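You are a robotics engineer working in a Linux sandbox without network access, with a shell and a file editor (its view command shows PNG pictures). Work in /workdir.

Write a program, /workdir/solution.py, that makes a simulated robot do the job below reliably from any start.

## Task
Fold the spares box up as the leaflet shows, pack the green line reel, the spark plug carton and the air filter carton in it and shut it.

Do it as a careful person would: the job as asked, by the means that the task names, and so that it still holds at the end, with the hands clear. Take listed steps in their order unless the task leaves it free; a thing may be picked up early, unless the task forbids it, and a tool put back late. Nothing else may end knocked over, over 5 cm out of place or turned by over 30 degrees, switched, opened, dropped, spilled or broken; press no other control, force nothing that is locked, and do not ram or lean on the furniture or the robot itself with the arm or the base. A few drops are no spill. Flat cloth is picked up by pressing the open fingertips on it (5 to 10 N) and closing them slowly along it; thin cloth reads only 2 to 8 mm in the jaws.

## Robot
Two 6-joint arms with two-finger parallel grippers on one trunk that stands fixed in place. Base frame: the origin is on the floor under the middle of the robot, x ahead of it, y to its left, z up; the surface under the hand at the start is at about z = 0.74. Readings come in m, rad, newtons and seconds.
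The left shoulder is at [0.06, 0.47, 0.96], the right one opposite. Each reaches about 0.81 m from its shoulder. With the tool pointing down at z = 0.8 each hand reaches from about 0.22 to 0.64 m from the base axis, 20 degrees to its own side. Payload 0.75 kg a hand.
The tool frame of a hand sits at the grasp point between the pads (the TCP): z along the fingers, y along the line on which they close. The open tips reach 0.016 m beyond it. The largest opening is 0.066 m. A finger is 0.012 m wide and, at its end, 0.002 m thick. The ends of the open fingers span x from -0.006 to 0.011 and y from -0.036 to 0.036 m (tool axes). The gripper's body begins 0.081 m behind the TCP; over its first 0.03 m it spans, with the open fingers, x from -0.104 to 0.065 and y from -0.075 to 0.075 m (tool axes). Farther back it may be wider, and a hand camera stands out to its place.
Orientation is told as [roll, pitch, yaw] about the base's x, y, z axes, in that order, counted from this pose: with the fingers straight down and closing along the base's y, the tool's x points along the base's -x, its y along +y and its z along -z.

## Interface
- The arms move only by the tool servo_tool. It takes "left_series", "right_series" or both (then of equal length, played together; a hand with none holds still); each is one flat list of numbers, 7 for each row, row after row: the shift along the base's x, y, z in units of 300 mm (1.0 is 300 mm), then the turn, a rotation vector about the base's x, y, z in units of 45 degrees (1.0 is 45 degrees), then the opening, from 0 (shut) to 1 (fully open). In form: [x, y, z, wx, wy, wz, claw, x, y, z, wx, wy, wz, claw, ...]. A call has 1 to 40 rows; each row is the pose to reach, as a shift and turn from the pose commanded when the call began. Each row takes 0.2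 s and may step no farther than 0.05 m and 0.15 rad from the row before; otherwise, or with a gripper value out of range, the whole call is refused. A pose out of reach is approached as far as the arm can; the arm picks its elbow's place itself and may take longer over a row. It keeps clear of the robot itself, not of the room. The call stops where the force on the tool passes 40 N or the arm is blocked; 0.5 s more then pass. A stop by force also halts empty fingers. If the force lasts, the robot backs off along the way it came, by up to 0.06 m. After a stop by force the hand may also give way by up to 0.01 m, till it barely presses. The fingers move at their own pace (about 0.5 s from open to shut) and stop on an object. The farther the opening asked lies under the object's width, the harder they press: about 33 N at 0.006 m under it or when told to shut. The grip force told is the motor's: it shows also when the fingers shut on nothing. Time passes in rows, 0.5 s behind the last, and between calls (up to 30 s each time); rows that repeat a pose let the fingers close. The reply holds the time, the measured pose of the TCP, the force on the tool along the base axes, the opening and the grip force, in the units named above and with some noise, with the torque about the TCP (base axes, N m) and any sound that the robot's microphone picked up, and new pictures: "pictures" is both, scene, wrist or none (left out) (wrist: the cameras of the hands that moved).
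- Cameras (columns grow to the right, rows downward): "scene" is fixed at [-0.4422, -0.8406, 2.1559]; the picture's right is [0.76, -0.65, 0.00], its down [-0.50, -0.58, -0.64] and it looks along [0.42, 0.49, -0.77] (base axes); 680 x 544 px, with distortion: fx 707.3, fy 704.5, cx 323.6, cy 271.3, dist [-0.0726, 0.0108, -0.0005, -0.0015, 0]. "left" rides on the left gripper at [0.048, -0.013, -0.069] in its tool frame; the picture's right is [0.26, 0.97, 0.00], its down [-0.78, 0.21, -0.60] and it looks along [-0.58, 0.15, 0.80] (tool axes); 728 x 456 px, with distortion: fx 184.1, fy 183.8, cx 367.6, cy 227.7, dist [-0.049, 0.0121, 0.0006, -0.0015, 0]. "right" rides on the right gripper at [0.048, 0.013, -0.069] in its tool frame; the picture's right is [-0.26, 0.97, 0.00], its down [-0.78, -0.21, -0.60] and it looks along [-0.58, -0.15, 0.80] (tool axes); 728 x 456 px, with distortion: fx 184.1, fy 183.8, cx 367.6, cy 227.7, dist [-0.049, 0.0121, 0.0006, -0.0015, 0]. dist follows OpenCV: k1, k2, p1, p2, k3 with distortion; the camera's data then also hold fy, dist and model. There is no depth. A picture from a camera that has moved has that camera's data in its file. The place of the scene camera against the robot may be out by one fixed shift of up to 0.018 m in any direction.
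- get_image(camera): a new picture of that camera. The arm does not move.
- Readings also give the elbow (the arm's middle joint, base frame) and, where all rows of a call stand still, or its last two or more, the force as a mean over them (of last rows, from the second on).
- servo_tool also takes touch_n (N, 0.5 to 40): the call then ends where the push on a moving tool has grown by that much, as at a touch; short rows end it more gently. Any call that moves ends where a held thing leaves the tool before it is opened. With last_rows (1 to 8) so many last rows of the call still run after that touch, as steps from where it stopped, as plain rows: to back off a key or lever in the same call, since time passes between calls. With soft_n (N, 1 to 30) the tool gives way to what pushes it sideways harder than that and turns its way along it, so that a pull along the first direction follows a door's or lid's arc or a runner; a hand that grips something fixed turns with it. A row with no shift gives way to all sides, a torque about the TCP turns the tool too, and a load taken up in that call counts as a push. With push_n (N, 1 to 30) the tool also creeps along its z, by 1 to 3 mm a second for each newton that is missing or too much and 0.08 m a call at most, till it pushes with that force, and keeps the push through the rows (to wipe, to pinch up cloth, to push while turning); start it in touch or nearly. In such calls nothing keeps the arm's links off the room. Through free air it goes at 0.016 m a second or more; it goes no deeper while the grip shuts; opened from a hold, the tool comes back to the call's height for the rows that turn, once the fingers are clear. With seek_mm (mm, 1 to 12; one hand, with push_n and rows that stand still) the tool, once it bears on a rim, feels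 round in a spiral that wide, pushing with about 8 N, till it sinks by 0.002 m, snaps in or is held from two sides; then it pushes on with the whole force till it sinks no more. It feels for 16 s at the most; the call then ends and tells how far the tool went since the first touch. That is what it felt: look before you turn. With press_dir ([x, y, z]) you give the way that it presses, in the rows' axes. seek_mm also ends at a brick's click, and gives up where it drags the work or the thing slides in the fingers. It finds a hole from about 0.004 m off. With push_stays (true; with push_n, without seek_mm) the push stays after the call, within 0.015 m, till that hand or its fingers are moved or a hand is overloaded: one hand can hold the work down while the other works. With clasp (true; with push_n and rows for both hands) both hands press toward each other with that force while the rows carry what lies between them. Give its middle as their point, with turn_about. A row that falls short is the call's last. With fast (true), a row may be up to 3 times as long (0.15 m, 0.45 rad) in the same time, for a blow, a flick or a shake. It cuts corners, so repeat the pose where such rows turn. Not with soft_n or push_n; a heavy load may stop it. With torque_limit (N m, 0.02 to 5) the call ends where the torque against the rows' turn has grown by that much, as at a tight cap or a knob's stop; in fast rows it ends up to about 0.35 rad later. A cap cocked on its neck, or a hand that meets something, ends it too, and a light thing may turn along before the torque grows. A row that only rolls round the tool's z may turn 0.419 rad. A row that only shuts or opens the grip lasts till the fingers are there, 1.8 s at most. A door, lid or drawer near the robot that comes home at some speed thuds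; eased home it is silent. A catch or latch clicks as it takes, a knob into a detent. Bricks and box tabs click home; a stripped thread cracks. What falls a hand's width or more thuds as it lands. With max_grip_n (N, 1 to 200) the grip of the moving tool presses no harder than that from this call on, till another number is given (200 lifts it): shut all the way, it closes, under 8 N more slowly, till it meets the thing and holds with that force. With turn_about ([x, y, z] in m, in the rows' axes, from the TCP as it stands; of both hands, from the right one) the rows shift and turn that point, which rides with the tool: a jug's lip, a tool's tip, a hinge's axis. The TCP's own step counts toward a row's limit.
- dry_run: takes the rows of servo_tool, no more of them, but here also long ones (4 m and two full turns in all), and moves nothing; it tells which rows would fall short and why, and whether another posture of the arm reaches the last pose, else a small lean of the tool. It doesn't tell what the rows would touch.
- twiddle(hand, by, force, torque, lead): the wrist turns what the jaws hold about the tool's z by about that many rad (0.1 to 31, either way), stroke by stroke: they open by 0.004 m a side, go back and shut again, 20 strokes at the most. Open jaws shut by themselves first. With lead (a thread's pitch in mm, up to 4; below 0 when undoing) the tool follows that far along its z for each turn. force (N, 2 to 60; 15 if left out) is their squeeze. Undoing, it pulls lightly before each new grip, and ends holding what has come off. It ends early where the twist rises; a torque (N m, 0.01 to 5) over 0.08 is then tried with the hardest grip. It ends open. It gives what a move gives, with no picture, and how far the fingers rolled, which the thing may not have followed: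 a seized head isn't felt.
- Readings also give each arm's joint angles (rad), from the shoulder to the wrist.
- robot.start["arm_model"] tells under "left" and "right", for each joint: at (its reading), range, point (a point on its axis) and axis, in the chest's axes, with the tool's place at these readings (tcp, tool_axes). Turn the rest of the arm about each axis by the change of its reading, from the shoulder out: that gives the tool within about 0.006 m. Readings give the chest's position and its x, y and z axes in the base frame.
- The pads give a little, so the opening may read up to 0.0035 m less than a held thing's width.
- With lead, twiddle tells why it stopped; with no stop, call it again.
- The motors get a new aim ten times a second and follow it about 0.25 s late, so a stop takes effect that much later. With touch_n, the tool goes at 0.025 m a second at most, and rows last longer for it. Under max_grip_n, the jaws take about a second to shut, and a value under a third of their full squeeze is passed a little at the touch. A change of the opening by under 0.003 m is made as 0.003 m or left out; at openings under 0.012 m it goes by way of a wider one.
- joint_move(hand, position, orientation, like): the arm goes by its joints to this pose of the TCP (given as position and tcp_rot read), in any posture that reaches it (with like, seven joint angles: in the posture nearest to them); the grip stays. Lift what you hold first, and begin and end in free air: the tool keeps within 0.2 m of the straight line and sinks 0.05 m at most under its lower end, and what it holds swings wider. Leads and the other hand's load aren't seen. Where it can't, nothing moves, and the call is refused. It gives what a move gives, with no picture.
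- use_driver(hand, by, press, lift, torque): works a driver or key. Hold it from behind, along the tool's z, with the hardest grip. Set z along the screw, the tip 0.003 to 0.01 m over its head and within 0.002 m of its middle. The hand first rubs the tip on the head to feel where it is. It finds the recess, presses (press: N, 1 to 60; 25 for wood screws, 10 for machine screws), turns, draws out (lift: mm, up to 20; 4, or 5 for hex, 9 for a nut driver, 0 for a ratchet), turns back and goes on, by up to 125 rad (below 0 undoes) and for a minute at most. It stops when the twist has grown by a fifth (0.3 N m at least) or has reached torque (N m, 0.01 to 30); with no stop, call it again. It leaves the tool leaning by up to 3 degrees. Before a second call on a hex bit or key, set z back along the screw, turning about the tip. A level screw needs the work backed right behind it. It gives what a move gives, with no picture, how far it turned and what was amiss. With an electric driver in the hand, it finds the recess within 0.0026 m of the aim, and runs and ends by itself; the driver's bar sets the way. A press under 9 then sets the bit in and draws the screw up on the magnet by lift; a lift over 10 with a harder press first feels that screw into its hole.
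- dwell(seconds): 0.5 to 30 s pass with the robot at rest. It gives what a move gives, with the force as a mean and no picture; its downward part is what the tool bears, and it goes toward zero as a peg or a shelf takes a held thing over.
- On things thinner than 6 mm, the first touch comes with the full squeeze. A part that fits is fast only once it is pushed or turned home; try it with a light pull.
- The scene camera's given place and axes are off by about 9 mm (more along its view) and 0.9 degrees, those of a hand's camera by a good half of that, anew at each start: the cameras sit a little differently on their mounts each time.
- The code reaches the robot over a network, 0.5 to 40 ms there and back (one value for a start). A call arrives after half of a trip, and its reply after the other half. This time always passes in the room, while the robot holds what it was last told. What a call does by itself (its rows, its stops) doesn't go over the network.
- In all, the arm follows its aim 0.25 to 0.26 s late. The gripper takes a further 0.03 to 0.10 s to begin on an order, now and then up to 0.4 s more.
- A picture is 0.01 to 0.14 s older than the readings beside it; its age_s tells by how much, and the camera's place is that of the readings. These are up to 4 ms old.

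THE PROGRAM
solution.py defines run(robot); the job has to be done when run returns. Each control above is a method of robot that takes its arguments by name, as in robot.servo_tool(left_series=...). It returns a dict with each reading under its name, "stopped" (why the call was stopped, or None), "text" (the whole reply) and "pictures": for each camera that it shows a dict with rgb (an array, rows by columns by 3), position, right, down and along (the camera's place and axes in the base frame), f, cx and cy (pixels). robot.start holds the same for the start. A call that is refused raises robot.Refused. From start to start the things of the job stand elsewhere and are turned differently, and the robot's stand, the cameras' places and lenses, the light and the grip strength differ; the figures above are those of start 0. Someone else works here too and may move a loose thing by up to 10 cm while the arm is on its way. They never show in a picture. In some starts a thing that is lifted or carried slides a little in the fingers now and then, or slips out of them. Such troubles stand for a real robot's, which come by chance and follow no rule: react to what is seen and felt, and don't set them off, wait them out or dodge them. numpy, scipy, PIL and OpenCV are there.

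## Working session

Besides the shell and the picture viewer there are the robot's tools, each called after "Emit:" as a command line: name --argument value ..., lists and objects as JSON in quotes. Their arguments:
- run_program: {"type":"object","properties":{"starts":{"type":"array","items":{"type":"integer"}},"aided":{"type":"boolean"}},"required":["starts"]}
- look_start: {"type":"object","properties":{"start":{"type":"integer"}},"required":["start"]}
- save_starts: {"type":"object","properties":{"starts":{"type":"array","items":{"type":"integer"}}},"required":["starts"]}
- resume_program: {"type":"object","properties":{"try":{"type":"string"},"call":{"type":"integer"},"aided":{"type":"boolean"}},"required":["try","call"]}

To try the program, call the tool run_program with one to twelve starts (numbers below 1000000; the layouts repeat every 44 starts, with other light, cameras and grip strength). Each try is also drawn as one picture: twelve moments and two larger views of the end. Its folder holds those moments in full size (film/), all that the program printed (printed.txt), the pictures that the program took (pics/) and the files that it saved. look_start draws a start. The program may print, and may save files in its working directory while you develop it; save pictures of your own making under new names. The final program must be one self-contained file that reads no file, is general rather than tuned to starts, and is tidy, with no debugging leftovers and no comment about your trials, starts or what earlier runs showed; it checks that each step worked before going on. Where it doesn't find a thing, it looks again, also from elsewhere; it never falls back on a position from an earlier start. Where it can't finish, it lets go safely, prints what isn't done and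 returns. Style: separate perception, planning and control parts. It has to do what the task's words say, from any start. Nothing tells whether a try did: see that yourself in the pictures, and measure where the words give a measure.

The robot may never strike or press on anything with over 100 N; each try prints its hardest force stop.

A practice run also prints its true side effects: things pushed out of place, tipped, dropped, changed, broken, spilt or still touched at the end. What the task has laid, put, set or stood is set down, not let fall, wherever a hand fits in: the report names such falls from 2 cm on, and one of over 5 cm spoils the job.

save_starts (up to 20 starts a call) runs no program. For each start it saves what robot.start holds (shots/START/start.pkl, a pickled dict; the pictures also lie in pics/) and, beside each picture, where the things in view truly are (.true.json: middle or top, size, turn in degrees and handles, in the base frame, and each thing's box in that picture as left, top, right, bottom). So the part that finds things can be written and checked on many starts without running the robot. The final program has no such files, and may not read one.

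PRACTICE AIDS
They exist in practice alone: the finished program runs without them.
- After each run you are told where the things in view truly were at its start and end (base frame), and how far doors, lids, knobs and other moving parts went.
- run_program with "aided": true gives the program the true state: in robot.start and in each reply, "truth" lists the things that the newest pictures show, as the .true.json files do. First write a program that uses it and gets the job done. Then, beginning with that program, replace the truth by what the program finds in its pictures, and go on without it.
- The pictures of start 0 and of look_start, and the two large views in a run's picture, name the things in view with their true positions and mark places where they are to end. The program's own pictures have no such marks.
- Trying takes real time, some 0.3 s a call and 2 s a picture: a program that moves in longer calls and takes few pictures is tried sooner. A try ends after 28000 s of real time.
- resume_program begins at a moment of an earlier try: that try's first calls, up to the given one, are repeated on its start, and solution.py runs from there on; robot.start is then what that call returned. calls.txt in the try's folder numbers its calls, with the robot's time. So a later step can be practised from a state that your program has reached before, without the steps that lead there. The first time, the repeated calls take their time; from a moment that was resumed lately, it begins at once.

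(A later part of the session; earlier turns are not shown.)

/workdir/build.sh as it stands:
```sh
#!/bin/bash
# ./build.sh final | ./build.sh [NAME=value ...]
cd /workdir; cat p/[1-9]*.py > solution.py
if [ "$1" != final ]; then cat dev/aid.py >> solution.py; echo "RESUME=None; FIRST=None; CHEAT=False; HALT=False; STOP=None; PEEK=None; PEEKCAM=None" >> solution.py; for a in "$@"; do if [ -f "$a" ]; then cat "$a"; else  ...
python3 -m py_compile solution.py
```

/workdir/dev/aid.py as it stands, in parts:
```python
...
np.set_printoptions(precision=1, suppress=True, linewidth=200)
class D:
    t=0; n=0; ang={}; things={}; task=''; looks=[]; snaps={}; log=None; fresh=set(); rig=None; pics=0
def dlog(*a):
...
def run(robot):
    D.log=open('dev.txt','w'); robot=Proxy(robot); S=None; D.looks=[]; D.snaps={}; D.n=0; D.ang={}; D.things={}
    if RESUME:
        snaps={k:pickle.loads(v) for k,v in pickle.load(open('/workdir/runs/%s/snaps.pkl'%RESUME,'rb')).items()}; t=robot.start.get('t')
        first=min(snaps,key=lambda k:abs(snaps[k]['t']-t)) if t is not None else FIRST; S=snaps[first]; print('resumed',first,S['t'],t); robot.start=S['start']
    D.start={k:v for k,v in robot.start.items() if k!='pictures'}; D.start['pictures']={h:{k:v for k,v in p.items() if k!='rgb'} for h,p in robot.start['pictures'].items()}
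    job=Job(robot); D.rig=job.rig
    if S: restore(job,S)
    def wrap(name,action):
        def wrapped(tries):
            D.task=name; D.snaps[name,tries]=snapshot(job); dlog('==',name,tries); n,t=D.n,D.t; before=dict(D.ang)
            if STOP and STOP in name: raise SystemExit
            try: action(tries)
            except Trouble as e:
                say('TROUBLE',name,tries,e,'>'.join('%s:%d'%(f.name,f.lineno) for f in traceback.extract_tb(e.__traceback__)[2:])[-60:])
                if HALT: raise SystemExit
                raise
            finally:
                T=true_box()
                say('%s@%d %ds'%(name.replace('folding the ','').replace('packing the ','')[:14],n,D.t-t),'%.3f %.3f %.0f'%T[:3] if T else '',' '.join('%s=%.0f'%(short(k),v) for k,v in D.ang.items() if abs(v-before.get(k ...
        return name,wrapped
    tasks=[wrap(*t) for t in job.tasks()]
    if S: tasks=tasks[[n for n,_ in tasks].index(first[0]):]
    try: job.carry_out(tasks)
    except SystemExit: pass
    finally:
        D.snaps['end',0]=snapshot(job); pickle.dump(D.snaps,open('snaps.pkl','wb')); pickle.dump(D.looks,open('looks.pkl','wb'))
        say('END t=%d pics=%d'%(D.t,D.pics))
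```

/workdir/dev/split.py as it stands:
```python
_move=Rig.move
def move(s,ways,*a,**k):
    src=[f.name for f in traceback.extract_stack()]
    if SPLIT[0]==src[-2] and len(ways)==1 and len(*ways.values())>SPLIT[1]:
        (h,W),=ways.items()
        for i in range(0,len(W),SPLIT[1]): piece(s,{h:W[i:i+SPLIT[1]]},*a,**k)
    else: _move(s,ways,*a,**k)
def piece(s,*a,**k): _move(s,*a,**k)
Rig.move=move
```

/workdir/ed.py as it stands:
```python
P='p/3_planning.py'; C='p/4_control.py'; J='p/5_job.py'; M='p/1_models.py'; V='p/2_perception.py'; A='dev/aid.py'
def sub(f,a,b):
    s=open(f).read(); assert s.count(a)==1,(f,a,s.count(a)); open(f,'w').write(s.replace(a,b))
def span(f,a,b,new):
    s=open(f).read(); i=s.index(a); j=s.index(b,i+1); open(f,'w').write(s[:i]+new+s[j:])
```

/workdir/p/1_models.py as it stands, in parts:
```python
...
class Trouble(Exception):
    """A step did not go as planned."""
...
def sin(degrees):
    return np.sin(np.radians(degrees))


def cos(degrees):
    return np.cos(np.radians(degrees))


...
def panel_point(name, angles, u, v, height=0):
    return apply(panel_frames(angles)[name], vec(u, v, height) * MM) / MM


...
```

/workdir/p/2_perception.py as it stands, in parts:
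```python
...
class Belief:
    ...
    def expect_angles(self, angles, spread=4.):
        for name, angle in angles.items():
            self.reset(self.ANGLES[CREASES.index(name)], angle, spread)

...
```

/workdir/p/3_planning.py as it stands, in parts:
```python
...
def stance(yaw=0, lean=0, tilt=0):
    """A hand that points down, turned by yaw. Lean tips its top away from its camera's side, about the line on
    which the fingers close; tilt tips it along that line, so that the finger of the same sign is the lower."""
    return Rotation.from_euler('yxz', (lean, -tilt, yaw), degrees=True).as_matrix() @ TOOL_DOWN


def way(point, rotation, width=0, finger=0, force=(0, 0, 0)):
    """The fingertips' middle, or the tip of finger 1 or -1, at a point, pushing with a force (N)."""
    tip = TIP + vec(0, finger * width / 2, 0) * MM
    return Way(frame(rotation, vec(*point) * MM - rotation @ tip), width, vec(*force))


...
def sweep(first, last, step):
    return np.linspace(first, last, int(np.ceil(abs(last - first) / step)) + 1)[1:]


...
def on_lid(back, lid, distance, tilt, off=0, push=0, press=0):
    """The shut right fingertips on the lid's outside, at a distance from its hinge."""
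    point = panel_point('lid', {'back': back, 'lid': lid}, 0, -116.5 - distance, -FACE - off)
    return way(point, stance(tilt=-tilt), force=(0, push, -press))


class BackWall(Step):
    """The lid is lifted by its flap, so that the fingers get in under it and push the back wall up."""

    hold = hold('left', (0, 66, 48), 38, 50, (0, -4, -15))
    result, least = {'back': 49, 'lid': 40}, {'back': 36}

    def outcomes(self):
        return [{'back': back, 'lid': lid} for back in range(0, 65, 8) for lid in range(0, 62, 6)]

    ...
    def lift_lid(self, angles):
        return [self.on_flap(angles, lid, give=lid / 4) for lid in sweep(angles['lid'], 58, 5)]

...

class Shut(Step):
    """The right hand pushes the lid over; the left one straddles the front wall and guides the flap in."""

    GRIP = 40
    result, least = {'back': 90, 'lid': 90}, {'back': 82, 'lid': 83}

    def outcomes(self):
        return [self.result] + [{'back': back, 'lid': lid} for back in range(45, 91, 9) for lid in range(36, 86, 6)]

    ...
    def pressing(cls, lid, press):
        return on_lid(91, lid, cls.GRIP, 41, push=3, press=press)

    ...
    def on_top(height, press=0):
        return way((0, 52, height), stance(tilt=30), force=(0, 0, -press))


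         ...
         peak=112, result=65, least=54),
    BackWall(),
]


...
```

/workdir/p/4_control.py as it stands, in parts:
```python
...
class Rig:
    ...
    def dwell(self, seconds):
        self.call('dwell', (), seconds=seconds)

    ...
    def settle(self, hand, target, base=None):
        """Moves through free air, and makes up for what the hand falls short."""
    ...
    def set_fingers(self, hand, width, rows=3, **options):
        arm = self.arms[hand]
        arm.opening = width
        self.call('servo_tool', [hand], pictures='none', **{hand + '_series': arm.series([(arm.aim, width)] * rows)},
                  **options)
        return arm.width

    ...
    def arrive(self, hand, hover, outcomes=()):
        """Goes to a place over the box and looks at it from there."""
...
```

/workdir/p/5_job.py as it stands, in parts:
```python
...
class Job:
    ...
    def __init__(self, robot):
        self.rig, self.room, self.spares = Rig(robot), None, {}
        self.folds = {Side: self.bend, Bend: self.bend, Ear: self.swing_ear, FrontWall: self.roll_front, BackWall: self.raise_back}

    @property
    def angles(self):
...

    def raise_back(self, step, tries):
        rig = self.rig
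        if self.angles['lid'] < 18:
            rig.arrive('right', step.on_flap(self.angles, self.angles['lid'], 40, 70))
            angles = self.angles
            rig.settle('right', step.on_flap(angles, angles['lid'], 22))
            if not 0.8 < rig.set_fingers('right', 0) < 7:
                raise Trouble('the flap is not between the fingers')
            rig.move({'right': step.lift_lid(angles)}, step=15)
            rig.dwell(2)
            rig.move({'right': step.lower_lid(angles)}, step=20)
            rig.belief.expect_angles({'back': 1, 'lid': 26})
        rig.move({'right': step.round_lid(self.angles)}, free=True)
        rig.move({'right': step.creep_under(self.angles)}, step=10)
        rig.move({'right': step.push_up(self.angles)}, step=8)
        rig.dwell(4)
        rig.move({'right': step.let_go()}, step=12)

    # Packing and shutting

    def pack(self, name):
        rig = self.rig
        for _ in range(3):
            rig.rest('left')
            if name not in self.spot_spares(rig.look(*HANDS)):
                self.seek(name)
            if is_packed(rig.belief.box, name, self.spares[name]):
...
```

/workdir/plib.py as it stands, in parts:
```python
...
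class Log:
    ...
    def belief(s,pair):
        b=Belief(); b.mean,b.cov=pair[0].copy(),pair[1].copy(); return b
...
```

View /workdir/runs/071_start8/film.png

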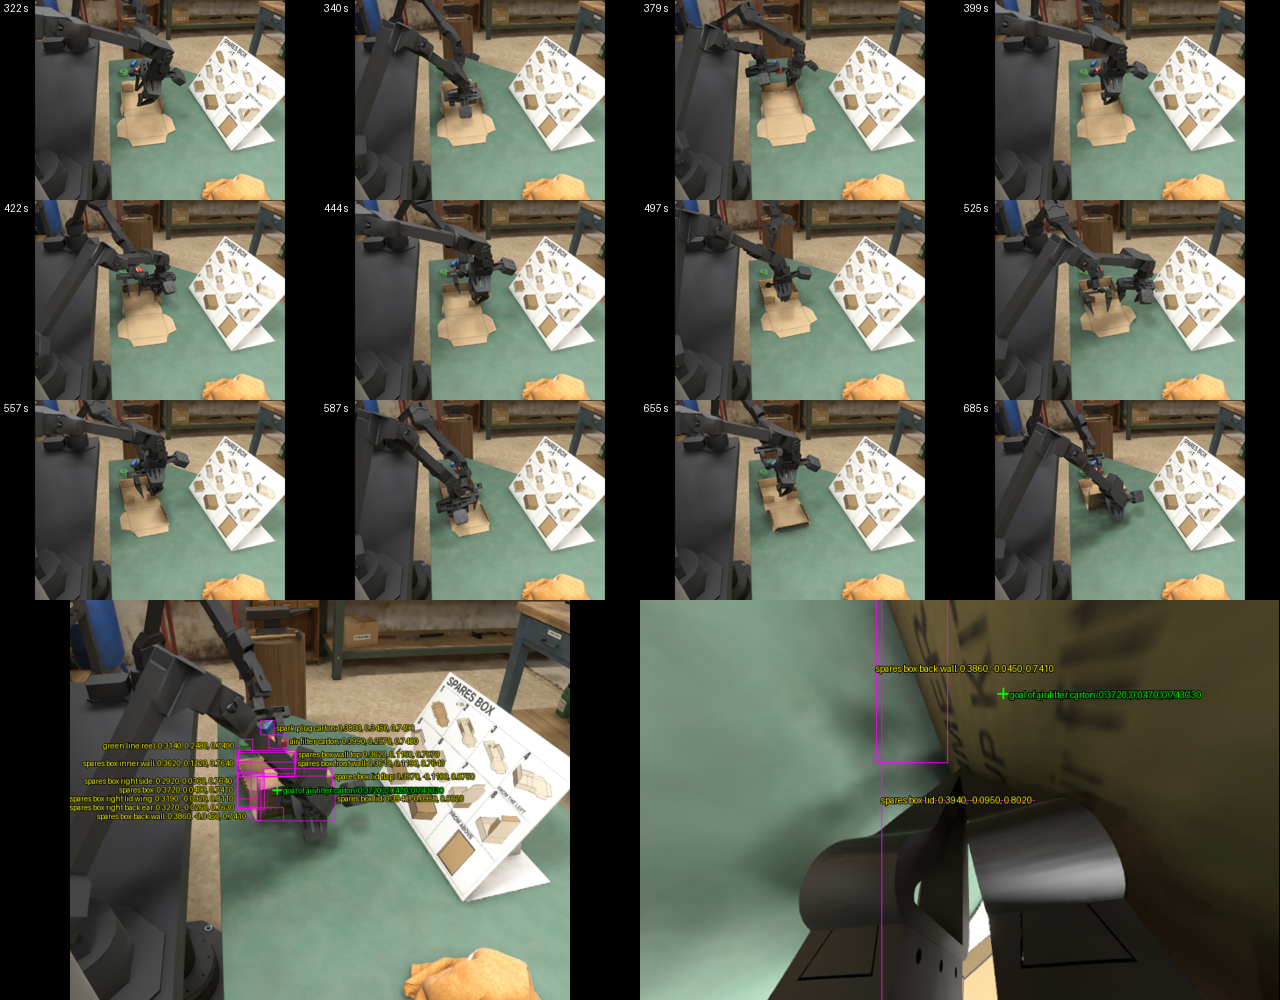

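```bash
cd /workdir && for r in 055 056 057 058 062; do echo == $r; cut -c1-200 runs/${r}_start8/printed.txt | tail -32; done
```

```text
== 055
resumed 573.3 573.3
1  r tips [   1.7 -170.6   90.9]  err [ 1.6 -0.4  0.7] F [ 1.3 -0.4 -2.4]
   1  box [0.371, 0.046, 0.741] 179.0 0 back=9 lid=52
2  r tips [  -0.1 -147.1  104.3]  err [ 0.6 -0.8 -0.2] F [-1.  -1.4 -3.2]
   2  box [0.371, 0.046, 0.742] 179.0 0 back=14 lid=61
3  r tips [  -1.  -126.8  117. ]  err [ 0.  -2.5 -1.7] F [-3.8 -5.  -0.1]
   3  box [0.371, 0.046, 0.742] 179.0 0 lid=72
4  r tips [ -1.2 -88.4 128.7]  err [-0.1 -2.5 -2.4] F [-4.1 -4.6  1.5]
   4  box [0.371, 0.046, 0.742] 179.0 0 lid=92
5  r tips [  0.8 -49.1 127.8]  err [ 2.1 -5.3 -3.2] F [-3.5 -7.7  0.8]
   5  box [0.371, 0.045, 0.742] 179.0 0 lid=89 wing+=104 wing-=105
6  r tips [ -0.7  -5.2 112.2]  err [ 0.9 -3.5 -2.5] F [-4.2 -7.5  0.3]
   6  box [0.371, 0.045, 0.742] 179.0 0 lid=98 wing+=112 wing-=113
7  r tips [-5.  17.9 90.8]  err [-3.1 -1.6 -3.9] F [-4.3 -8.7  0.3]
   7  box [0.371, 0.045, 0.741] 179.0 0 back ear+=88 back ear-=86 lid=46
11  r tips [-2.5 31.  70.2]  err [-2.3 -1.4 -3. ] F [-4.4 -6.9  0.6]
   11  box [0.369, 0.046, 0.741] 179.0 0 front=89 front ear+=90 wing+=101
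12  r tips [-5.2 34.4 37. ]  err [-2.5 -2.1 -6.5] F [-4.6 -7.7  1. ]
   12  box [0.369, 0.046, 0.741] 179.0 0 
13  r tips [-7.2 30.8 20.2]  err [-2.8 -1.  -9. ] F [ 5.1  8.8 -2.2]
   13  box [0.369, 0.046, 0.741] 179.0 0 
14  r tips [-10.9  20.7   2.2]  err [ -3.   -2.7 -10. ] F [ 5.7  8.9 -2.5]
   14  box [0.369, 0.046, 0.741] 179.0 0 wing-=101
   15 off box [0.369, 0.046, 0.741] 179.0 0 
   16 end box [0.369, 0.046, 0.741] 179.0 0 front ear-=90
== 056
   50  box [0.367, 0.04, 0.741] 176.0 0 lid=97 wing+=111 wing-=108
51  r tips [-2.1 15.9 90.2]  err [-0.5 -3.3 -4.4] F [-4.1 -7.7  0.3]
   51  box [0.367, 0.04, 0.741] 176.0 0 lid=107
55  r tips [-2.2 21.4 70.5]  err [-0.9 -1.7 -2.7] F [-3.5 -9.1  2.4]
   55  box [0.367, 0.05, 0.741] 176.0 0 front=89 lid=118
56  r tips [-1.4 26.2 61. ]  err [ 3.7  3.6 17.2] F [-3.3 -8.1 15. ]
   56  box [0.371, 0.064, 0.741] 176.0 0 side+=89 lid=119 wing+=127 wing-=127
57  r tips [-1.5 27.5 59.8]  err [ 6.1  7.1 30.6] F [ -4.3 -12.2  20.4]
   57  box [0.376, 0.076, 0.741] 176.0 0 inner=92 top=87 wing+=132 wing-=132
   IK miss right 0.018
   IK miss right 0.018
   IK miss right 0.018
58  r tips [-1.1 28.  58.8]  err [ 6.   9.1 33.9] F [ 1.6 -2.9 23. ]
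   58  box [0.38, 0.086, 0.741] 176.0 0 inner=95 top=84 wing+=134 wing-=134
   IK miss right 0.042
Traceback (most recent call last):
  File "solution.py", line 736, in run
    g.go(right=[lid_point(g,90,90,108,15,60)],step=.008,pics='wrist'); g.angles('off'); g.r.dwell(seconds=3); g.pic('scene'); g.angles('end')
    ~~~~^^^^^^^^^^^^^^^^^^^^^^^^^^^^^^^^^^^^^^^^^^^^^^^^^^^^^^^^^^^^^
  File "solution.py", line 494, in go
    s.took(s.r.servo_tool(pictures=pics if k+40>=n else 'none',**args,**kw))
           ~~~~~~~~~~~~~~^^^^^^^^^^^^^^^^^^^^^^^^^^^^^^^^^^^^^^^^^^^^^^^^^^
Refused: row 3 steps farther than a row can; nothing moved
== 057
resumed 487.1 487.1
6 anchor l tips [-40.5   6.7   5.2] [-1.5  7.1  6.2] err [ 3.7 -5.8  6.1] F [ 2.7 -2.6 16.1]
   NEAR 13 2
13  r tips [ 70.  -35.   31.2] [ 66.4 -35.8  31.3] err [-3.6 -4.5  1.2] F [ -8.8 -14.7   8.2]
   13 e168 w 3.6 box [0.375, 0.029, 0.741] 175.0 0 back ear+=160 side+=91 flap=101
   NEAR 14 11
   14 set box [0.376, 0.031, 0.742] 176.0 0 back ear+=94
22 anchor l tips [10.   5.8  7.5] [51.2  6.4  8.5] err [ 5.3 -6.6  8.2] F [ 0.4 -1.6 14.1]
   NEAR 29 3
29  r tips [-65.6 -35.2  29.2] [-62.9 -35.9  29.3] err [ 9.5 -7.  -1. ] F [4.5 2.2 3.2]
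   29 e168 w 2.7 box [0.374, 0.036, 0.741] 178.0 0 back ear-=160
   NEAR 30 3
   30 set box [0.374, 0.036, 0.742] 178.0 0 back ear-=93
37 anchor l tips [-23.2  67.7  48.7] [27.  68.7 49.1] err [1.7 0.3 2.6] F [ 1.1  4.8 14.9]
43 pre r tips [   3.1 -186.2   26.4] [   2.3 -248.1    4. ] err [  8.5 -11.7   1.6] F [ -2.1 -11.3   3.1]
   44 top box [0.368, 0.043, 0.741] 179.0 0 front=90 lid=53 flap=111
   45 set box [0.368, 0.043, 0.741] 179.0 0 lid=22 flap=102
47  r tips [   0.8 -159.6   96.5]  err [ 0.8 -1.7 -0.6] F [-2.5 -3.6  1. ]
   47  box [0.368, 0.043, 0.741] 179.0 0 back=10 lid=53
48  r tips [   6.3 -127.6   38. ]  err [ 7.  -4.6  4.5] F [-5.8 -9.5 10.5]
   48  box [0.369, 0.044, 0.741] 179.0 0 lid=70
49  r tips [   0.6 -112.2    7.4]  err [ 3.7 -2.2 -1.4] F [-2.2 -5.9  3.6]
   49  box [0.369, 0.044, 0.741] 179.0 0 back=6 lid=79
50  r tips [  -1.5 -108.3   21.1]  err [  4.  -12.5  -9.9] F [ -2.7 -12.   -2.2]
   50  box [0.37, 0.044, 0.741] 180.0 0 back=25 lid=62
51  r tips [ -2.4 -88.6  40.4]  err [ 6.5 -6.5 -1. ] F [-0.6 -5.8 -0.6]
   51  box [0.372, 0.046, 0.741] -178.0 0 back=65 lid=40
52  r tips [ -2.7 -72.8  40.1]  err [ 3.9 -9.5 -4.4] F [ -4.3 -11.    1.7]
   52  box [0.372, 0.046, 0.741] -178.0 0 back=91
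   53 set box [0.372, 0.046, 0.741] -178.0 0 back=49
== 058
resumed 593.4 593.4
8  l tips [-23.9  76.5  30. ] [26.3 76.6 30.1] err [1.2 0.5 0. ] F [-2.4  2.4  1.8]
9  r tips [ -0.4 -70.9  37.2]  err [ 4.  -6.1 -3.3] F [-3.5 -6.4  2.4]
   9  box [0.368, 0.045, 0.742] -178.0 0 back=91
10  r tips [ -0.8 -69.9  42.4]  err [ 2.3 -6.  -6.8] F [ 3.1  0.5 -3. ]
   10  box [0.365, 0.044, 0.744] -178.0 2 
11  r tips [ -0.5 -69.2  45.3]  err [ 0.7 -6.2 -7.9] F [ 0.  -4.4 -3.2]
   11  box [0.363, 0.044, 0.746] -178.0 3 
12  r tips [ -1.6 -69.3  44.7]  err [ 6.2 -8.6 -5.1] F [-3.7 -7.9  1.7]
   12  box [0.37, 0.045, 0.746] -178.0 3 
13  r tips [ -2.3 -71.4  40.3]  err [  8.5 -10.9  -5.1] F [-2.8 -9.1  1.6]
   13  box [0.373, 0.048, 0.744] -178.0 2 
14  r tips [ -2.8 -72.3  33.9]  err [ 11.4 -13.4  -3.9] F [ -4.6 -12.9   4.1]
   14  box [0.373, 0.05, 0.741] -177.0 0 
   15 left off box [0.36, 0.086, 0.742] -178.0 0 back=57 front=89
16  l tips [-26.8  53.4  45.4] [23.2 53.4 45.4] err [-0.2 -1.3  0.6] F [ 1.3 -2.1  4.7]
   16 F3 box [0.36, 0.087, 0.743] -178.0 2 back=55
17  l tips [-27.2  53.7  45.8] [22.8 54.  45.9] err [ 2.9 -5.4  6.7] F [ 1.4 -2.6  9.3]
   17 F10 box [0.36, 0.087, 0.744] -178.0 2 
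18  l tips [-27.4  53.7  45.9] [22.6 54.6 46.5] err [  7.6 -10.3  16. ] F [ 2.  -2.7 17.2]
   18 F20 box [0.36, 0.087, 0.744] -178.0 2 
   21 right off box [0.36, 0.087, 0.743] -178.0 2 back=52
   24 left off box [0.353, 0.099, 0.741] -178.0 0 back=46 lid=38
   25 end box [0.353, 0.099, 0.741] -178.0 0 
== 062
5 anchor l tips [-25.2  62.6  50.4] [25.3 63.2 50.8] err [-0.1 -1.5  3.9] F [-0.6  3.7 15.9]
11  r tips [  -3.9 -186.3  125.8] [  -3.9 -188.5  126.6] err [ 0.4 -4.7  0. ] F [-4.  -8.8  3.6]
   11 top box [0.369, 0.048, 0.741] 175.0 0 front=91 lid=58 flap=52
   12 set box [0.37, 0.048, 0.741] 176.0 0 lid=26 flap=68
14  r tips [   1.2 -158.7   96.3]  err [ 1.3 -0.7 -0.8] F [-1.8 -2.   1.2]
   14  box [0.37, 0.048, 0.741] 176.0 0 back=9 lid=56
15  r tips [   6.6 -126.8   36.4]  err [ 6.4 -4.9  3. ] F [-3.3 -8.8  7.9]
   15  box [0.37, 0.048, 0.741] 176.0 0 lid=71 flap=76
16  r tips [   0.3 -112.9    8.2]  err [ 3.3 -2.7 -0.7] F [-2.1 -4.1  3.4]
   16  box [0.37, 0.048, 0.741] 176.0 0 back=7 lid=77
17  r tips [  -1.4 -109.7   21.7]  err [  5.1 -12.5  -9.5] F [-2.3 -9.6 -1.9]
   17  box [0.372, 0.049, 0.741] 177.0 0 back=26 lid=60
18  r tips [ -3.4 -90.4  39.2]  err [ 7.7 -7.9 -2.3] F [-0.1 -4.9 -2.5]
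   18  box [0.375, 0.051, 0.742] 180.0 0 back=64 lid=40
19  r tips [ -3.5 -73.3  39.7]  err [ 3.2 -9.5 -4.9] F [ -5.6 -11.    3.4]
   19  box [0.375, 0.051, 0.741] 180.0 0 back=91 flap=79
   20 set box [0.376, 0.051, 0.741] -180.0 0 back=48
   no calib 22
26  r tips [  0.5 -73.1  55.8]  err [ 2.6 -2.3 -0.4] F [-4.7 -5.2  3.1]
   26  box [0.376, 0.051, 0.741] -180.0 0 back=84
27  r tips [  0.5 -65.6  54.1]  err [ 5.7 -6.6  3.1] F [ -7.7 -13.7   9.1]
   27  box [0.377, 0.052, 0.741] -179.0 0 back=91 back ear+=99 back ear-=99 lid=56 flap=81
28  r tips [  0.6 -65.   53.6]  err [ 8.1 -5.3 10.6] F [ -8.5 -16.2  16.7]
   28  box [0.377, 0.052, 0.741] -179.0 0 back ear+=112 back ear-=112
29  r tips [  0.4 -65.4  53.4]  err [ 22.7 -25.6   2.8] F [-10.3 -19.5  12.3]
   29  box [0.386, 0.06, 0.741] -172.0 0 back ear+=115 back ear-=115 lid=54 flap=97
30  r tips [ -0.6 -65.9  53.6]  err [ 31.2 -46.2  -1.8] F [ -8.7 -20.5   8.3]
   30  box [0.395, 0.07, 0.741] -164.0 0 flap=115
31  r tips [  1.1 -60.9  56.8]  err [ 35.3 -62.7  -0. ] F [-15.  -25.2  11.5]
   31  box [0.402, 0.078, 0.741] -158.0 0 flap=135
32  r tips [  1.9 -60.2  57. ]  err [ 38.9 -62.2   9.9] F [-11.6 -25.9  19.9]
   32  box [0.403, 0.079, 0.741] -157.0 0 back ear-=116 flap=141
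```

```bash
cd /workdir && for r in 059 063 064; do echo == $r; cut -c1-170 runs/${r}_start8/printed.txt | tail -26; done; cat x/e21.py
```

```text
== 059
resumed 593.4 593.4
12  r tips [  1.1 -87.4  53.5]  err [ 3.  -2.3 -0.2] F [-1.8 -3.2  0.5]
   12  box [0.371, 0.043, 0.741] -178.0 0 back=67 front=89
13  r tips [  0.4 -70.7  57.5]  err [ 3.5 -2.6  0.7] F [-2.3 -4.9  2.5]
   13  box [0.371, 0.044, 0.741] -178.0 0 back=87
14  r tips [ -0.9 -61.6  57.1]  err [ 8.8 -6.9  2.2] F [ -4.  -11.1   6.3]
   14  box [0.374, 0.047, 0.741] -177.0 0 back=91 front=90 lid=65
15  r tips [ -1.3 -60.7  54.7]  err [ 9.6 -6.7  5.4] F [ -5.7 -10.8   8. ]
   15  box [0.374, 0.047, 0.741] -177.0 0 back ear+=101 back ear-=101 lid=76
16  r tips [ -1.  -58.9  52.7]  err [11.5 -4.3 11.1] F [ -5.6 -11.   13.3]
   16  box [0.374, 0.047, 0.741] -177.0 0 back ear+=108 back ear-=108 lid=87
17  r tips [ -1.  -59.   52.2]  err [12.7 -0.6 16.2] F [-3.4 -9.9 16.4]
   17  box [0.374, 0.047, 0.741] -177.0 0 
   18 left off box [0.374, 0.048, 0.741] -177.0 0 front=89 lid=89
19  l tips [-28.4  53.2  47. ] [21.8 52.9 46.9] err [-1.6 -1.7  2.3] F [0.  0.9 5.7]
   19 F3 box [0.374, 0.049, 0.741] -177.0 0 lid=91
20  l tips [-28.5  53.1  46.9] [21.8 53.3 46.9] err [ 1.8 -6.6  9.3] F [ 1.5 -1.3 13.8]
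   20 F10 box [0.374, 0.049, 0.741] -177.0 0 
21  l tips [-28.8  53.   46.6] [21.4 53.7 47. ] err [  6.5 -12.4  19.6] F [ 1.4 -1.7 19.6]
   21 F20 box [0.374, 0.049, 0.741] -177.0 0 top=90
   24 right off box [0.374, 0.048, 0.742] -178.0 0 back=90 back ear-=107 lid=92
   27 left off box [0.367, 0.065, 0.741] -178.0 0 back=63 top=89 back ear+=90 back ear-=89 lid=58
   28 end box [0.367, 0.066, 0.741] -178.0 0 back=62
== 063
resumed 623.1 623.1
13  r tips [ -0.  -66.5  66.3]  err [ 2.2 -3.  -0.6] F [-3.3 -4.3  1.7]
   14  box [0.371, 0.054, 0.741] -179.0 0 back=81 front=89 front ear-=90 lid=47
15  r tips [ -0.3 -51.2  61.1]  err [ 3.7 -4.5 -0.6] F [-3.  -5.9  2.3]
   16  box [0.372, 0.054, 0.741] -178.0 0 back=91 lid=64
17  r tips [ -1.  -49.1  56.4]  err [ 5.5 -3.5  5.3] F [-5.2 -8.9  8.5]
   18  box [0.373, 0.055, 0.741] -178.0 0 lid=75
   19 up box [0.373, 0.056, 0.741] -178.0 0 
20  l tips [ 2.4 70.8 53.5]  err [ 5.5 11.7  2.5] F [-8.1 15.  11.6]
   20 in box [0.375, 0.055, 0.741] -179.0 0 front=91 front ear-=91 flap=81
21  r tips [  0.2 -48.2  56.3]  err [ 9.5 -1.6 20.3] F [ -9.4 -18.2  21.3]
   22 N10 box [0.375, 0.055, 0.741] -179.0 0 back ear+=112 back ear-=112 lid=74 flap=82
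23  r tips [  0.8 -47.9  56.4]  err [14.2  3.9 32.8] F [ -3.4 -12.4  31. ]
   24 N18 box [0.375, 0.055, 0.741] -179.0 0 back ear+=114 back ear-=114
   25 left off box [0.376, 0.055, 0.741] -179.0 0 front=89 front ear-=90 flap=80
   STOP 27 stopped in row 4 (right hand): the force on the tool passed its limit at 45 N (the readings are from after the
27  l tips [ 0.8 60.2 74.1]  err [ 0. -0.  0.] F [-0.3  2.1  2.6]
   27 F5 box [0.377, 0.056, 0.741] -179.0 0 back=86 back ear+=90 back ear-=89 lid=80 flap=72
   STOP 28 stopped in row 10 (left hand): the force on the tool passed its limit at 43 N (the readings are from after the
28  l tips [ 1.1 61.  73.9]  err [ 0. -0. -0.] F [-0.4  2.3  2.3]
   28 F15 box [0.383, 0.05, 0.741] -179.0 0 
   31 right off box [0.383, 0.05, 0.741] -179.0 0 
   34 left off box [0.383, 0.05, 0.741] -179.0 0 back=63 lid=52 flap=73
   35 end box [0.383, 0.051, 0.741] -179.0 0 
== 064
resumed 623.1 623.1
8  l tips [ 2.5 73.3 39.4] [ 2.6 63.5 52.1] err [ 2.5  0.9 -0.6] F [-2.8  3.4  1.9]
13  r tips [  0.6 -58.1  77.9]  err [ 2.8 -2.8 -0.4] F [-4.1 -4.1  1. ]
   14  box [0.371, 0.052, 0.741] -179.0 0 back=82 front=89 front ear-=90 lid=49
15  r tips [  1.4 -35.6  68.2]  err [ 3.5 -3.2 -0.2] F [-3.6 -5.5  1.8]
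   16  box [0.372, 0.051, 0.741] -179.0 0 back=91 lid=64
17  l tips [ 1.9 73.  37.9] [ 2.  59.3 45.8] err [ 1.   3.  -2.4] F [ 0.4  1.4 -3. ]
   17 in box [0.371, 0.053, 0.741] -179.0 0 flap=98
18  r tips [  0.8 -31.3  62.2]  err [ 6.5 -1.5  7.1] F [-2.9 -6.4  6.6]
   19 N3 box [0.371, 0.054, 0.741] -178.0 0 lid=73 flap=106
20  r tips [  1.7 -29.3  57.9]  err [10.1  1.9 17.7] F [-3.5 -8.9 15.8]
   21 N8 box [0.373, 0.055, 0.741] -178.0 0 lid=79 flap=107
   22 left off box [0.371, 0.054, 0.741] -178.0 0 lid=92
   24 down box [0.371, 0.054, 0.741] -178.0 0 
26  l tips [-5.2 54.9 43.5]  err [ 1.  -3.2  8.2] F [-2.5  1.5 14.3]
   26 press box [0.371, 0.055, 0.741] -178.0 0 
   29 right off box [0.371, 0.055, 0.741] -179.0 0 back=90 back ear-=92 lid=93
   32 left off box [0.369, 0.06, 0.741] -178.0 0 back=72 back ear-=89 lid=60 flap=85
   33 end box [0.369, 0.065, 0.741] -178.0 0 back=68
def run(robot):
  g=Rig(robot,8,'062_start8'); h='right'
  try:
    release(g,'left',.04); Lp=lambda v,z,lean,w=0: g.P((0,v,z),tilt(rpy(0,0,0),(0,1),lean),w,1)
    g.go(left=[Lp(110,70,45,40)],free=True); g.calib('left'); g.settle('left',*Lp(82,40,52,16)); g.go(left=[Lp(72.5,40,52,16)],step=.004); g.show('left')
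    P=lambda *a,**k: lid_point(g,*a,**k); s=40; b,l=g.ang['back'],g.ang['lid']
    def look(tag): g.pic('left'); g.angles(tag)
    g.go(right=[P(b,l,s,48,25)]); g.settle(h,*P(b,l,s,48,8))
    for way in([P(b,l,s,48),P(55,41,s,48,F=(1,0)),P(62,42,s,48,F=(1,0)),P(70,45,s,47,F=(2,0)),P(78,48,s,46,F=(2,0))],[P(85,51,s,45,F=(2,0)),P(91,57,s,44,F=(2,0))]):
        g.go(right=way,step=.005); g.show(h); look('')
    g.go(left=[Lp(72.5,40,40,16.5),Lp(72.5,40,30,17)],turn=.05,pics='wrist'); g.show('left'); g.angles('in')
    for l,N in((72,3),(82,8),(82,16)):
        g.go(right=[P(91,l,s,41,F=(3,N))]*2,step=.005); g.show(h); look('N%d'%N)
        if g.ang['lid']>78: break
    g.go(left=[Lp(82,46,40,17),Lp(95,60,40,17)],step=.006,pics='wrist'); g.angles('left off')
    g.go(right=[P(91,91,s,39,F=(3,12))]*2,step=.005); look('down')
    if g.ang['lid']>85:
      g.go(left=[Lp(80,75,30),Lp(52,70,30)]); T,w=Lp(52,48,30); T[:3,3]+=give(g,'left',(0,0,-12)); g.go(left=[(T,w)]*3,step=.005,pics='wrist'); g.show('left'); g.angles('press')
    release(g,'right',.09); g.pic('right'); g.angles('right off'); release(g,'left',.09); look('left off'); robot.dwell(seconds=10); g.pic('scene'); g.angles('end')
  finally: g.save()
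```

```bash
cd /workdir && python3 - <<'EOF'
from ed import *
span(P,"class BackWall(Step):","class Shut(Step):",'''class LidStep(Step):
    """A step in which the right hand works behind the lid, while the left one holds the front wall."""

    hold = hold('left', (0, 66, 48), 38, 50, (0, -4, -15))

    def outcomes(self):
        return [self.result] + [{'back': back, 'lid': lid} for back in range(0, 65, 8) for lid in range(0, 62, 6)]

    @staticmethod
    def round_lid(angles):
        return [on_lid(angles['back'], angles['lid'], *point) for point in ((175, 35, -35), (160, 45, 20))]


class Lid(LidStep):
    """The lid is lifted by its flap. The fingers then get in under it and lever the back wall off the table."""

    name, result, least = 'lid', {'back': 26, 'lid': 36}, {'back': 15}

    @staticmethod
    def on_flap(angles, lid, width=0, beyond=0, give=0):
        bent = {'back': angles['back'], 'lid': lid, 'flap': angles['flap'] - give}
        point = panel_point('flap', bent, 0, -263.5 - beyond)
        return way(point, stance(tilt=angles['back'] + lid + angles['flap'] - 90), width)

    def lift(self, angles):
        return [self.on_flap(angles, lid, give=lid / 4) for lid in sweep(angles['lid'], 60, 5)]

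    def lower(self, angles):
        return ([self.on_flap(angles, lid) for lid in (48, 38, 28)] + [self.on_flap(angles, 28, 24)] * 2
                + [self.on_flap(angles, 28, 24, 46)])

    @staticmethod
    def creep_under(angles):
        """On the way down the lid rests on the fingers' flank; their tips would drag on it."""
        lid = min(angles['lid'], 45)
        return [on_lid(*point) for point in ((angles['back'], lid, 120, 45, 14), (2, max(lid, 35), 115, 45, 6),
                                             (4, 48, 110, 47), (6, 47, 75, 48), (6, 46, 32, 48))]

    @staticmethod
    def lever():
        return [on_lid(back, 54, 33, 48, push=5 * sin(back + 25), press=-5 * cos(back + 25))
                for back in sweep(2, 58, 7)]

    @staticmethod
    def let_go():
        return [on_lid(back, lid, 35, 48) for back, lid in ((45, 45), (25, 34))] + [on_lid(25, 34, 70, 48, 15)]

    def key_ways(self):
        flat = {'back': 0, 'lid': 0, 'flap': 66}
        return [self.on_flap(flat, 0, 22), self.on_flap(flat, 60), self.creep_under(flat)[-1], self.lever()[-1]]


class BackWall(LidStep):
    """The back wall is pushed up against the ears."""

    name, result, least = 'back wall', {'back': 49, 'lid': 40}, {'back': 36}

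    @staticmethod
    def on_wall(angle, radius, tilt, push=0):
        point = panel_point('back', {'back': angle}, 0, -71.6 - radius, -2.5)
        return way(point, stance(tilt=-tilt), force=(0, push * sin(angle), push * cos(angle)))

    def push_up(self, angles):
        back = angles['back']
        return [on_lid(back, angles['lid'], 60, 48, 10), on_lid(back, angles['lid'], 8, 48, 10),
                self.on_wall(back - 8, 41, 48)] + [self.on_wall(b, 39, 48 - max(b - 40, 0) / 4, 3 + b / 30)
                                                   for b in sweep(back - 8, 92, 8)]

    def let_go(self):
        return [self.on_wall(b, 38, 40) for b in (80, 65, 50, 40)] + [way((0, -150, 55), stance(tilt=-40))]

    def key_ways(self):
        return [self.on_wall(14, 41, 48), self.on_wall(92, 39, 35)]

    def needs(self):
        return super().needs() + [('right', Shut.pressing(91, 12)), ('left', Shut.on_top(48))]


''')
sub(P,"    BackWall(),\n","    Lid(),\n    BackWall(),\n")
span(J,"    def raise_back(self","    # Packing and",'''    def lift_lid(self, step, tries):
        rig = self.rig
        if self.angles['lid'] < 18:
            rig.arrive('right', step.on_flap(self.angles, self.angles['lid'], 40, 70))
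            angles = self.angles
            rig.settle('right', step.on_flap(angles, angles['lid'], 22))
            if not 0.8 < rig.set_fingers('right', 0) < 7:
                raise Trouble('the flap is not between the fingers')
            rig.move({'right': step.lift(angles)}, step=15)
            rig.dwell(3)
            rig.move({'right': step.lower(angles)}, step=20)
            rig.belief.expect_angles({'back': 1, 'lid': 23})
        rig.move({'right': step.round_lid(self.angles)}, free=True)
        rig.move({'right': step.creep_under(self.angles)}, step=10)
        rig.move({'right': step.lever()}, step=6)
        rig.dwell(4)
        rig.move({'right': step.let_go() + step.round_lid(step.result)[::-1]}, step=20)

    def raise_back(self, step, tries):
        rig = self.rig
        rig.move({'right': step.round_lid(self.angles)}, free=True)
        rig.move({'right': step.push_up(self.angles)}, step=8)
        rig.dwell(4)
        rig.move({'right': step.let_go()}, step=12)

''')
sub(J,"""        self.folds = {Side: self.bend, Bend: self.bend, Ear: self.swing_ear, FrontWall: self.roll_front, BackWall: self.raise_back}
""","""        self.folds = {Side: self.bend, Bend: self.bend, Ear: self.swing_ear, FrontWall: self.roll_front,
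                      Lid: self.lift_lid, BackWall: self.raise_back}
""")
sub(A,"first[0]):]","ALIAS.get(first[0],first[0])):]")
sub(A,"class D:\n","ALIAS={'folding the back':'folding the lid'}\nclass D:\n")
EOF
sed -i "s/if SPLIT\[0\]==src\[-2\]/if re.search(SPLIT[0],src[-2])/" dev/split.py
./build.sh CHEAT=True HALT=True "RESUME='071_start8'" "STOP='packing'" dev/split.py "SPLIT=('lift_lid|raise_back',3)"
```

```text
(no output)
```

Emit:
resume_program --try "071_start8" --call 413 --aided true

```text
start 8: the program ran to its end; ended at 726 s after 41 calls; force stops 1, the hardest at 40 N; side effects: spares box front is still touched; spares box roll is still touched; spares box flap is still touched; picture: runs/072_start8/film.png
truly, at the start (base frame, m): spares box middle [0.425, -0.163, 0.741], turned -169.0 degrees; green line reel middle [0.348, 0.196, 0.749], turned -109.0 degrees; spares box inside top [0.425, -0.165, 0.743], turned -169.0 degrees; spark plug carton middle [0.446, 0.175, 0.749], turned -116.0 degrees; air filter carton middle [0.539, 0.202, 0.748], turned -74.0 degrees; spares box inner wall middle [0.397, -0.02, 0.741], turned to 0.0 degrees (shut 90.0, open 0.0); spares box right side middle [0.323, -0.183, 0.741], turned to 0.0 degrees (shut 90.0, open 0.0); spares box right front ear middle [0.304, -0.088, 0.741], turned to -0.0 degrees (shut 90.0, open 0.0); spares box wall top middle [0.402, -0.045, 0.741], turned to -0.0 degrees (shut 90.0, open 0.0); spares box front wall middle [0.407, -0.071, 0.741], turned to -0.0 degrees (shut 90.0, open 0.0); spares box right back ear middle [0.341, -0.275, 0.741], turned to 0.0 degrees (shut 90.0, open 0.0); spares box left front ear middle [0.509, -0.048, 0.741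], turned to -0.0 degrees (shut 90.0, open 0.0); spares box back wall middle [0.443, -0.256, 0.741], turned to -0.0 degrees (shut 90.0, open 0.0); spares box left side middle [0.527, -0.143, 0.741], turned to 0.0 degrees (shut 90.0, open 0.0); spares box right lid wing middle [0.369, -0.364, 0.741], turned to 0.0 degrees (shut 90.0, open 0.0); spares box left back ear middle [0.545, -0.235, 0.741], turned to 0.0 degrees (shut 90.0, open 0.0)
truly, at the end (base frame, m): spares box middle [0.374, 0.048, 0.741], turned -170.0 degrees; green line reel middle [0.314, 0.248, 0.749], turned -109.0 degrees; spares box inside top [0.374, 0.046, 0.743], turned -170.0 degrees; spark plug carton middle [0.38, 0.345, 0.749], turned -116.0 degrees; air filter carton middle [0.399, 0.257, 0.748], turned -75.0 degrees; spares box wall top middle [0.362, 0.114, 0.787], turned to 87.5 degrees (shut 90.0, open 0.0); spares box lid middle [0.399, -0.094, 0.802], turned to 65.4 degrees (shut 90.0, open 0.0); spares box front wall middle [0.362, 0.118, 0.764], turned to 90.6 degrees (shut 90.0, open 0.0); spares box inner wall middle [0.363, 0.111, 0.764], turned to 91.6 degrees (shut 90.0, open 0.0); spares box back wall middle [0.39, -0.045, 0.741], turned to 0.0 degrees (shut 90.0, open 0.0); spares box left lid wing middle [0.469, -0.068, 0.812], turned to 100.6 degrees (shut 90.0, open 0.0); spares box right lid wing middle [0.324, -0.093, 0.812], turned to 100.8 degrees (shut 90.0, open 0.0); spares box left back ear middle [0.44, -0.009, 0.763], turned to 92.2 degrees (shut 90.0, open 0.0); spares box lid flap middle [0.401, -0.11, 0.876], turned to 66.2 degrees (shut 90.0, open 0.0); spares box right back ear middle [0.331, -0.027, 0.763], turned to 93.5 degrees (shut 90.0, open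 0.0); spares box right side middle [0.294, 0.034, 0.764], turned to 91.2 degrees (shut 90.0, open 0.0)
truly, parts that move: spares box inner wall turns from 90 (shut) to 0 (open) degrees: 0 at the start, 0 to 91.6 on the way, 91.6 at the end; spares box right side turns from 90 (shut) to 0 (open) degrees: 0 at the start, 0 to 91.3 on the way, 91.2 at the end; spares box right front ear turns from 90 (shut) to 0 (open) degrees: -0 at the start, -0 to 90.9 on the way, 90.9 at the end; spares box wall top turns from 90 (shut) to 0 (open) degrees: -0 at the start, -0 to 87.7 on the way, 87.5 at the end; spares box front wall turns from 90 (shut) to 0 (open) degrees: -0 at the start, -0 to 90.6 on the way, 90.6 at the end; spares box right back ear turns from 90 (shut) to 0 (open) degrees: 0 at the start, -10.3 to 160.4 on the way, 93.5 at the end; spares box left front ear turns from 90 (shut) to 0 (open) degrees: -0 at the start, -0 to 90 on the way, 89.6 at the end; spares box back wall turns from 90 (shut) to 0 (open) degrees: -0 at the start, -0.1 to 57.1 on the way, 0 at the end
resumed ('folding the back', 0) 648.9 649.0
446 off [-1. -1.  1.] top 94/88
446 lid@413 58s 0.367 0.043 7 back=26 lid=33
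454 STOP raise_back:1813>piece:1985 stopped in row 23 (right hand): the force on the tool passed its limit at 40 N (the readings are fro
454 TROUBLE folding the back wall 0 stopped in row 23 (right hand): the force on the tool passed its limit at 40 N (the readings are from after the stop); the commanded pose is now the measured one 713>raise_back:1813>move:1983>piece:1985>move:1406>call:1369
454 back wall@446 18s 0.374 0.048 10 back=0 lid=65 flap=66
454 END t=726 pics=5
```

```bash
cd /workdir && cat runs/072_start8/dev.txt | cut -c1-150 | grep -v "arrive\|rest:\|settle\|press:"
```

```text
 413  648.9 == folding the lid 0
 415  653.9 look l (0.367, 0.044, 7.0, 0) err [-0.4 -1.5  0.7] top 92/88 NFE 87/90 NBE 97/94
 421  661.3 look r (0.368, 0.043, 7.0, 0) err [-0.5  0.9  0.7] top 92/88 FFE 86/90 NFE 87/90
 425  665.2 servo lift_lid:1798>set_fingers:1434 r n3 w2.1 F[-1.  0.  2.] tip[   1. -254.   14.]  
 426  666.9 servo lift_lid:1800>piece:1985 r n6 w1.9 F[ 1.  0. -4.] tip[  -1. -248.   47.]  lid=5 flap=68
 427  668.4 servo lift_lid:1800>piece:1985 r n5 w1.9 F[-5. -5.  0.] tip[  -1. -235.   78.]  lid=12 flap=70
 428  669.6 servo lift_lid:1800>piece:1985 r n3 w2.1 F[-4. -8.  2.] tip[   1. -215.  105.]  lid=23 flap=73
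 429  670.7 servo lift_lid:1800>piece:1985 r n3 w2.1 F[-3. -8.  2.] tip[   2. -185.  126.]  lid=48 flap=70
 430  674.2 dwell lift_lid:1801>dwell:1372  lid=49 flap=69
 431  676.0 servo lift_lid:1802>piece:1985 r n6 w1.9 F[ 4.  2. -1.] tip[  -1. -235.   74.]  lid=25 flap=66
 432  678.2 servo lift_lid:1802>piece:1985 r n5 w23.9 F[-0.  0. -3.] tip[  -1. -233.  120.]  lid=22 flap=63
 433  681.4 servo lift_lid:1804 r n13 w0.0 F[0. 1. 2.] tip[   0. -271.   46.]  
 434  684.5 servo lift_lid:1805>piece:1985 r n13 w0.0 F[-1. -2. -3.] tip[   1. -187.   88.]  lid=46
 435  686.8 servo lift_lid:1805>piece:1985 r n9 w0.0 F[-4. -8.  9.] tip[   5. -141.   32.]  lid=60 flap=72
 436  688.8 servo lift_lid:1806>piece:1985 r n7 w0.0 F[ 0. -3. -4.] tip[   4. -122.   51.]  back=16 lid=63 flap=63
 437  690.5 servo lift_lid:1806>piece:1985 r n6 w0.0 F[-1. -3. -3.] tip[  0. -98.  66.]  back=41
 438  691.8 servo lift_lid:1806>piece:1985 r n4 w0.0 F[-2. -6.  2.] tip[ -2. -79.  72.]  back=56
 439  696.3 dwell lift_lid:1807>dwell:1372  back=57
 440  698.0 servo lift_lid:1808>piece:1985 r n6 w0.0 F[ 4.  3. -2.] tip[   1. -163.   69.]  back=26 lid=33
 441  700.6 servo lift_lid:1808>piece:1985 r n10 w0.0 F[-1. -1. -2.] tip[  -0. -164.  189.]  
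 446  707.3 look lr (0.367, 0.043, 7.0, 0) err [-0.9 -1.3  1.1] top 94/88 back 24/26 lid 37/33 FFE 86/90 NFE 86/90 NBE 98/94
 446  707.3 off [-1. -1.  1.] top 94/88
 446  707.3 lid@413 58s 0.367 0.043 7 back=26 lid=33
 446  707.3 == folding the back wall 0
 448  713.1 look l (0.367, 0.043, 7.0, 0) err [-0.5 -2.3  1.1] lid 37/33 NFE 86/90 NBE 98/94
 453  720.7 servo raise_back:1812 r n8 w0.0 F[2. 1. 1.] tip[   1. -210.  148.]  
 454  726.2 servo raise_back:1813>piece:1985 r n23 w0.0 F[ 0. -0.  1.] tip[  22. -126.   31.]  NFE=91 back=0 lid=65 flap=66
 454  726.2 STOP raise_back:1813>piece:1985 stopped in row 23 (right hand): the force on the tool passed its limit at 40 N (the readings are fro
 454  726.2 TROUBLE folding the back wall 0 stopped in row 23 (right hand): the force on the tool passed its limit at 40 N (the readings are from afte
 454  726.2 back wall@446 18s 0.374 0.048 10 back=0 lid=65 flap=66
 454  726.2 END t=726 pics=5
```

```bash
cd /workdir && python3 - <<'EOF'
from ed import *
sub(P,"""        return [on_lid(back, 54, 33, 48, push=5 * sin(back + 25), press=-5 * cos(back + 25))
                for back in sweep(2, 58, 7)]""","""        return [on_lid(back, np.interp(back, (50, 90), (54, 48)), 33, 48, 0, 5 * sin(back + 25), -5 * cos(back + 25))
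                for back in sweep(2, 92, 7)]""")
sub(P,"""for back, lid in ((45, 45), (25, 34))] + [on_lid(25, 34, 70, 48, 15)]""","""for back, lid in ((75, 45), (60, 42), (45, 36))] + [on_lid(45, 36, 70, 48, 15)]""")
sub(P,"'lid', {'back': 26, 'lid': 36}, {'back': 15}","'lid', {'back': 49, 'lid': 38}, {'back': 36}")
sub(P,"    Lid(),\n    BackWall(),\n","    Lid(),\n")
EOF
./build.sh CHEAT=True HALT=True "RESUME='071_start8'" "STOP='shutting'" dev/split.py "SPLIT=('lift_lid|raise_back',2)"
```

```text
(no output)
```

Emit:
resume_program --try "071_start8" --call 413 --aided true

```text
start 8: the program ran to its end; ended at 812 s after 111 calls; force stops 0; side effects: none; picture: runs/073_start8/film.png
truly, at the start (base frame, m): spares box middle [0.425, -0.163, 0.741], turned -169.0 degrees; green line reel middle [0.348, 0.196, 0.749], turned -109.0 degrees; spares box inside top [0.425, -0.165, 0.743], turned -169.0 degrees; spark plug carton middle [0.446, 0.175, 0.749], turned -116.0 degrees; air filter carton middle [0.539, 0.202, 0.748], turned -74.0 degrees; spares box inner wall middle [0.397, -0.02, 0.741], turned to 0.0 degrees (shut 90.0, open 0.0); spares box right side middle [0.323, -0.183, 0.741], turned to 0.0 degrees (shut 90.0, open 0.0); spares box right front ear middle [0.304, -0.088, 0.741], turned to -0.0 degrees (shut 90.0, open 0.0); spares box wall top middle [0.402, -0.045, 0.741], turned to -0.0 degrees (shut 90.0, open 0.0); spares box front wall middle [0.407, -0.071, 0.741], turned to -0.0 degrees (shut 90.0, open 0.0); spares box right back ear middle [0.341, -0.275, 0.741], turned to 0.0 degrees (shut 90.0, open 0.0); spares box left front ear middle [0.509, -0.048, 0.741], turned to -0.0 degrees (shut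 90.0, open 0.0); spares box back wall middle [0.443, -0.256, 0.741], turned to -0.0 degrees (shut 90.0, open 0.0); spares box left side middle [0.527, -0.143, 0.741], turned to 0.0 degrees (shut 90.0, open 0.0); spares box right lid wing middle [0.369, -0.364, 0.741], turned to 0.0 degrees (shut 90.0, open 0.0); spares box left back ear middle [0.545, -0.235, 0.741], turned to 0.0 degrees (shut 90.0, open 0.0)
truly, at the end (base frame, m): spares box middle [0.363, 0.048, 0.741], turned -173.0 degrees; green line reel middle [0.342, 0.015, 0.752], turned -89.0 degrees; spares box inside top [0.364, 0.046, 0.743], turned -173.0 degrees; spark plug carton middle [0.403, 0.046, 0.752], turned -83.0 degrees; air filter carton middle [0.332, 0.067, 0.751], turned -175.0 degrees; spares box lid flap middle [0.377, -0.068, 0.914], turned to 63.0 degrees (shut 90.0, open 0.0); spares box lid middle [0.377, -0.069, 0.838], turned to 34.4 degrees (shut 90.0, open 0.0); spares box right lid wing middle [0.302, -0.062, 0.844], turned to 100.7 degrees (shut 90.0, open 0.0); spares box wall top middle [0.355, 0.116, 0.787], turned to 87.5 degrees (shut 90.0, open 0.0); spares box left lid wing middle [0.449, -0.045, 0.844], turned to 100.6 degrees (shut 90.0, open 0.0); spares box front wall middle [0.355, 0.119, 0.764], turned to 89.4 degrees (shut 90.0, open 0.0); spares box inner wall middle [0.356, 0.112, 0.765], turned to 91.6 degrees (shut 90.0, open 0.0); spares box right front ear middle [0.303, 0.11, 0.763], turned to 89.6 degrees (shut 90.0, open 0.0); spares box back wall middle [0.374, -0.039, 0.757], turned to 43.7 degrees (shut 90.0, open 0.0); spares box right back ear middle [0.316, -0.025, 0.763], turned to 93.1 degrees (shut 90.0, open 0.0); spares box left back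 ear middle [0.426, -0.012, 0.763], turned to 92.3 degrees (shut 90.0, open 0.0)
truly, parts that move: spares box inner wall turns from 90 (shut) to 0 (open) degrees: 0 at the start, 0 to 91.6 on the way, 91.6 at the end; spares box right side turns from 90 (shut) to 0 (open) degrees: 0 at the start, 0 to 91.2 on the way, 91.2 at the end; spares box right front ear turns from 90 (shut) to 0 (open) degrees: -0 at the start, -0 to 89.6 on the way, 89.6 at the end; spares box wall top turns from 90 (shut) to 0 (open) degrees: -0 at the start, -0 to 87.6 on the way, 87.5 at the end; spares box front wall turns from 90 (shut) to 0 (open) degrees: -0 at the start, -0 to 90.5 on the way, 89.4 at the end; spares box right back ear turns from 90 (shut) to 0 (open) degrees: 0 at the start, 0 to 105.1 on the way, 93.1 at the end; spares box left front ear turns from 90 (shut) to 0 (open) degrees: -0 at the start, -0 to 90 on the way, 89.6 at the end; spares box back wall turns from 90 (shut) to 0 (open) degrees: -0 at the start, -0.6 to 86.6 on the way, 43.7 at the end
resumed ('folding the back', 0) 648.9 649.0
455 lid@413 65s 0.366 0.043 7 back=44 lid=35
478 air filter car@455 39s 0.367 0.044 7 
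481 off [-0. -3.  1.] NBE 99/93
501 green line ree@478 27s 0.363 0.048 7 
524 spark plug car@501 30s 0.363 0.048 7 
524 END t=811 pics=22
```

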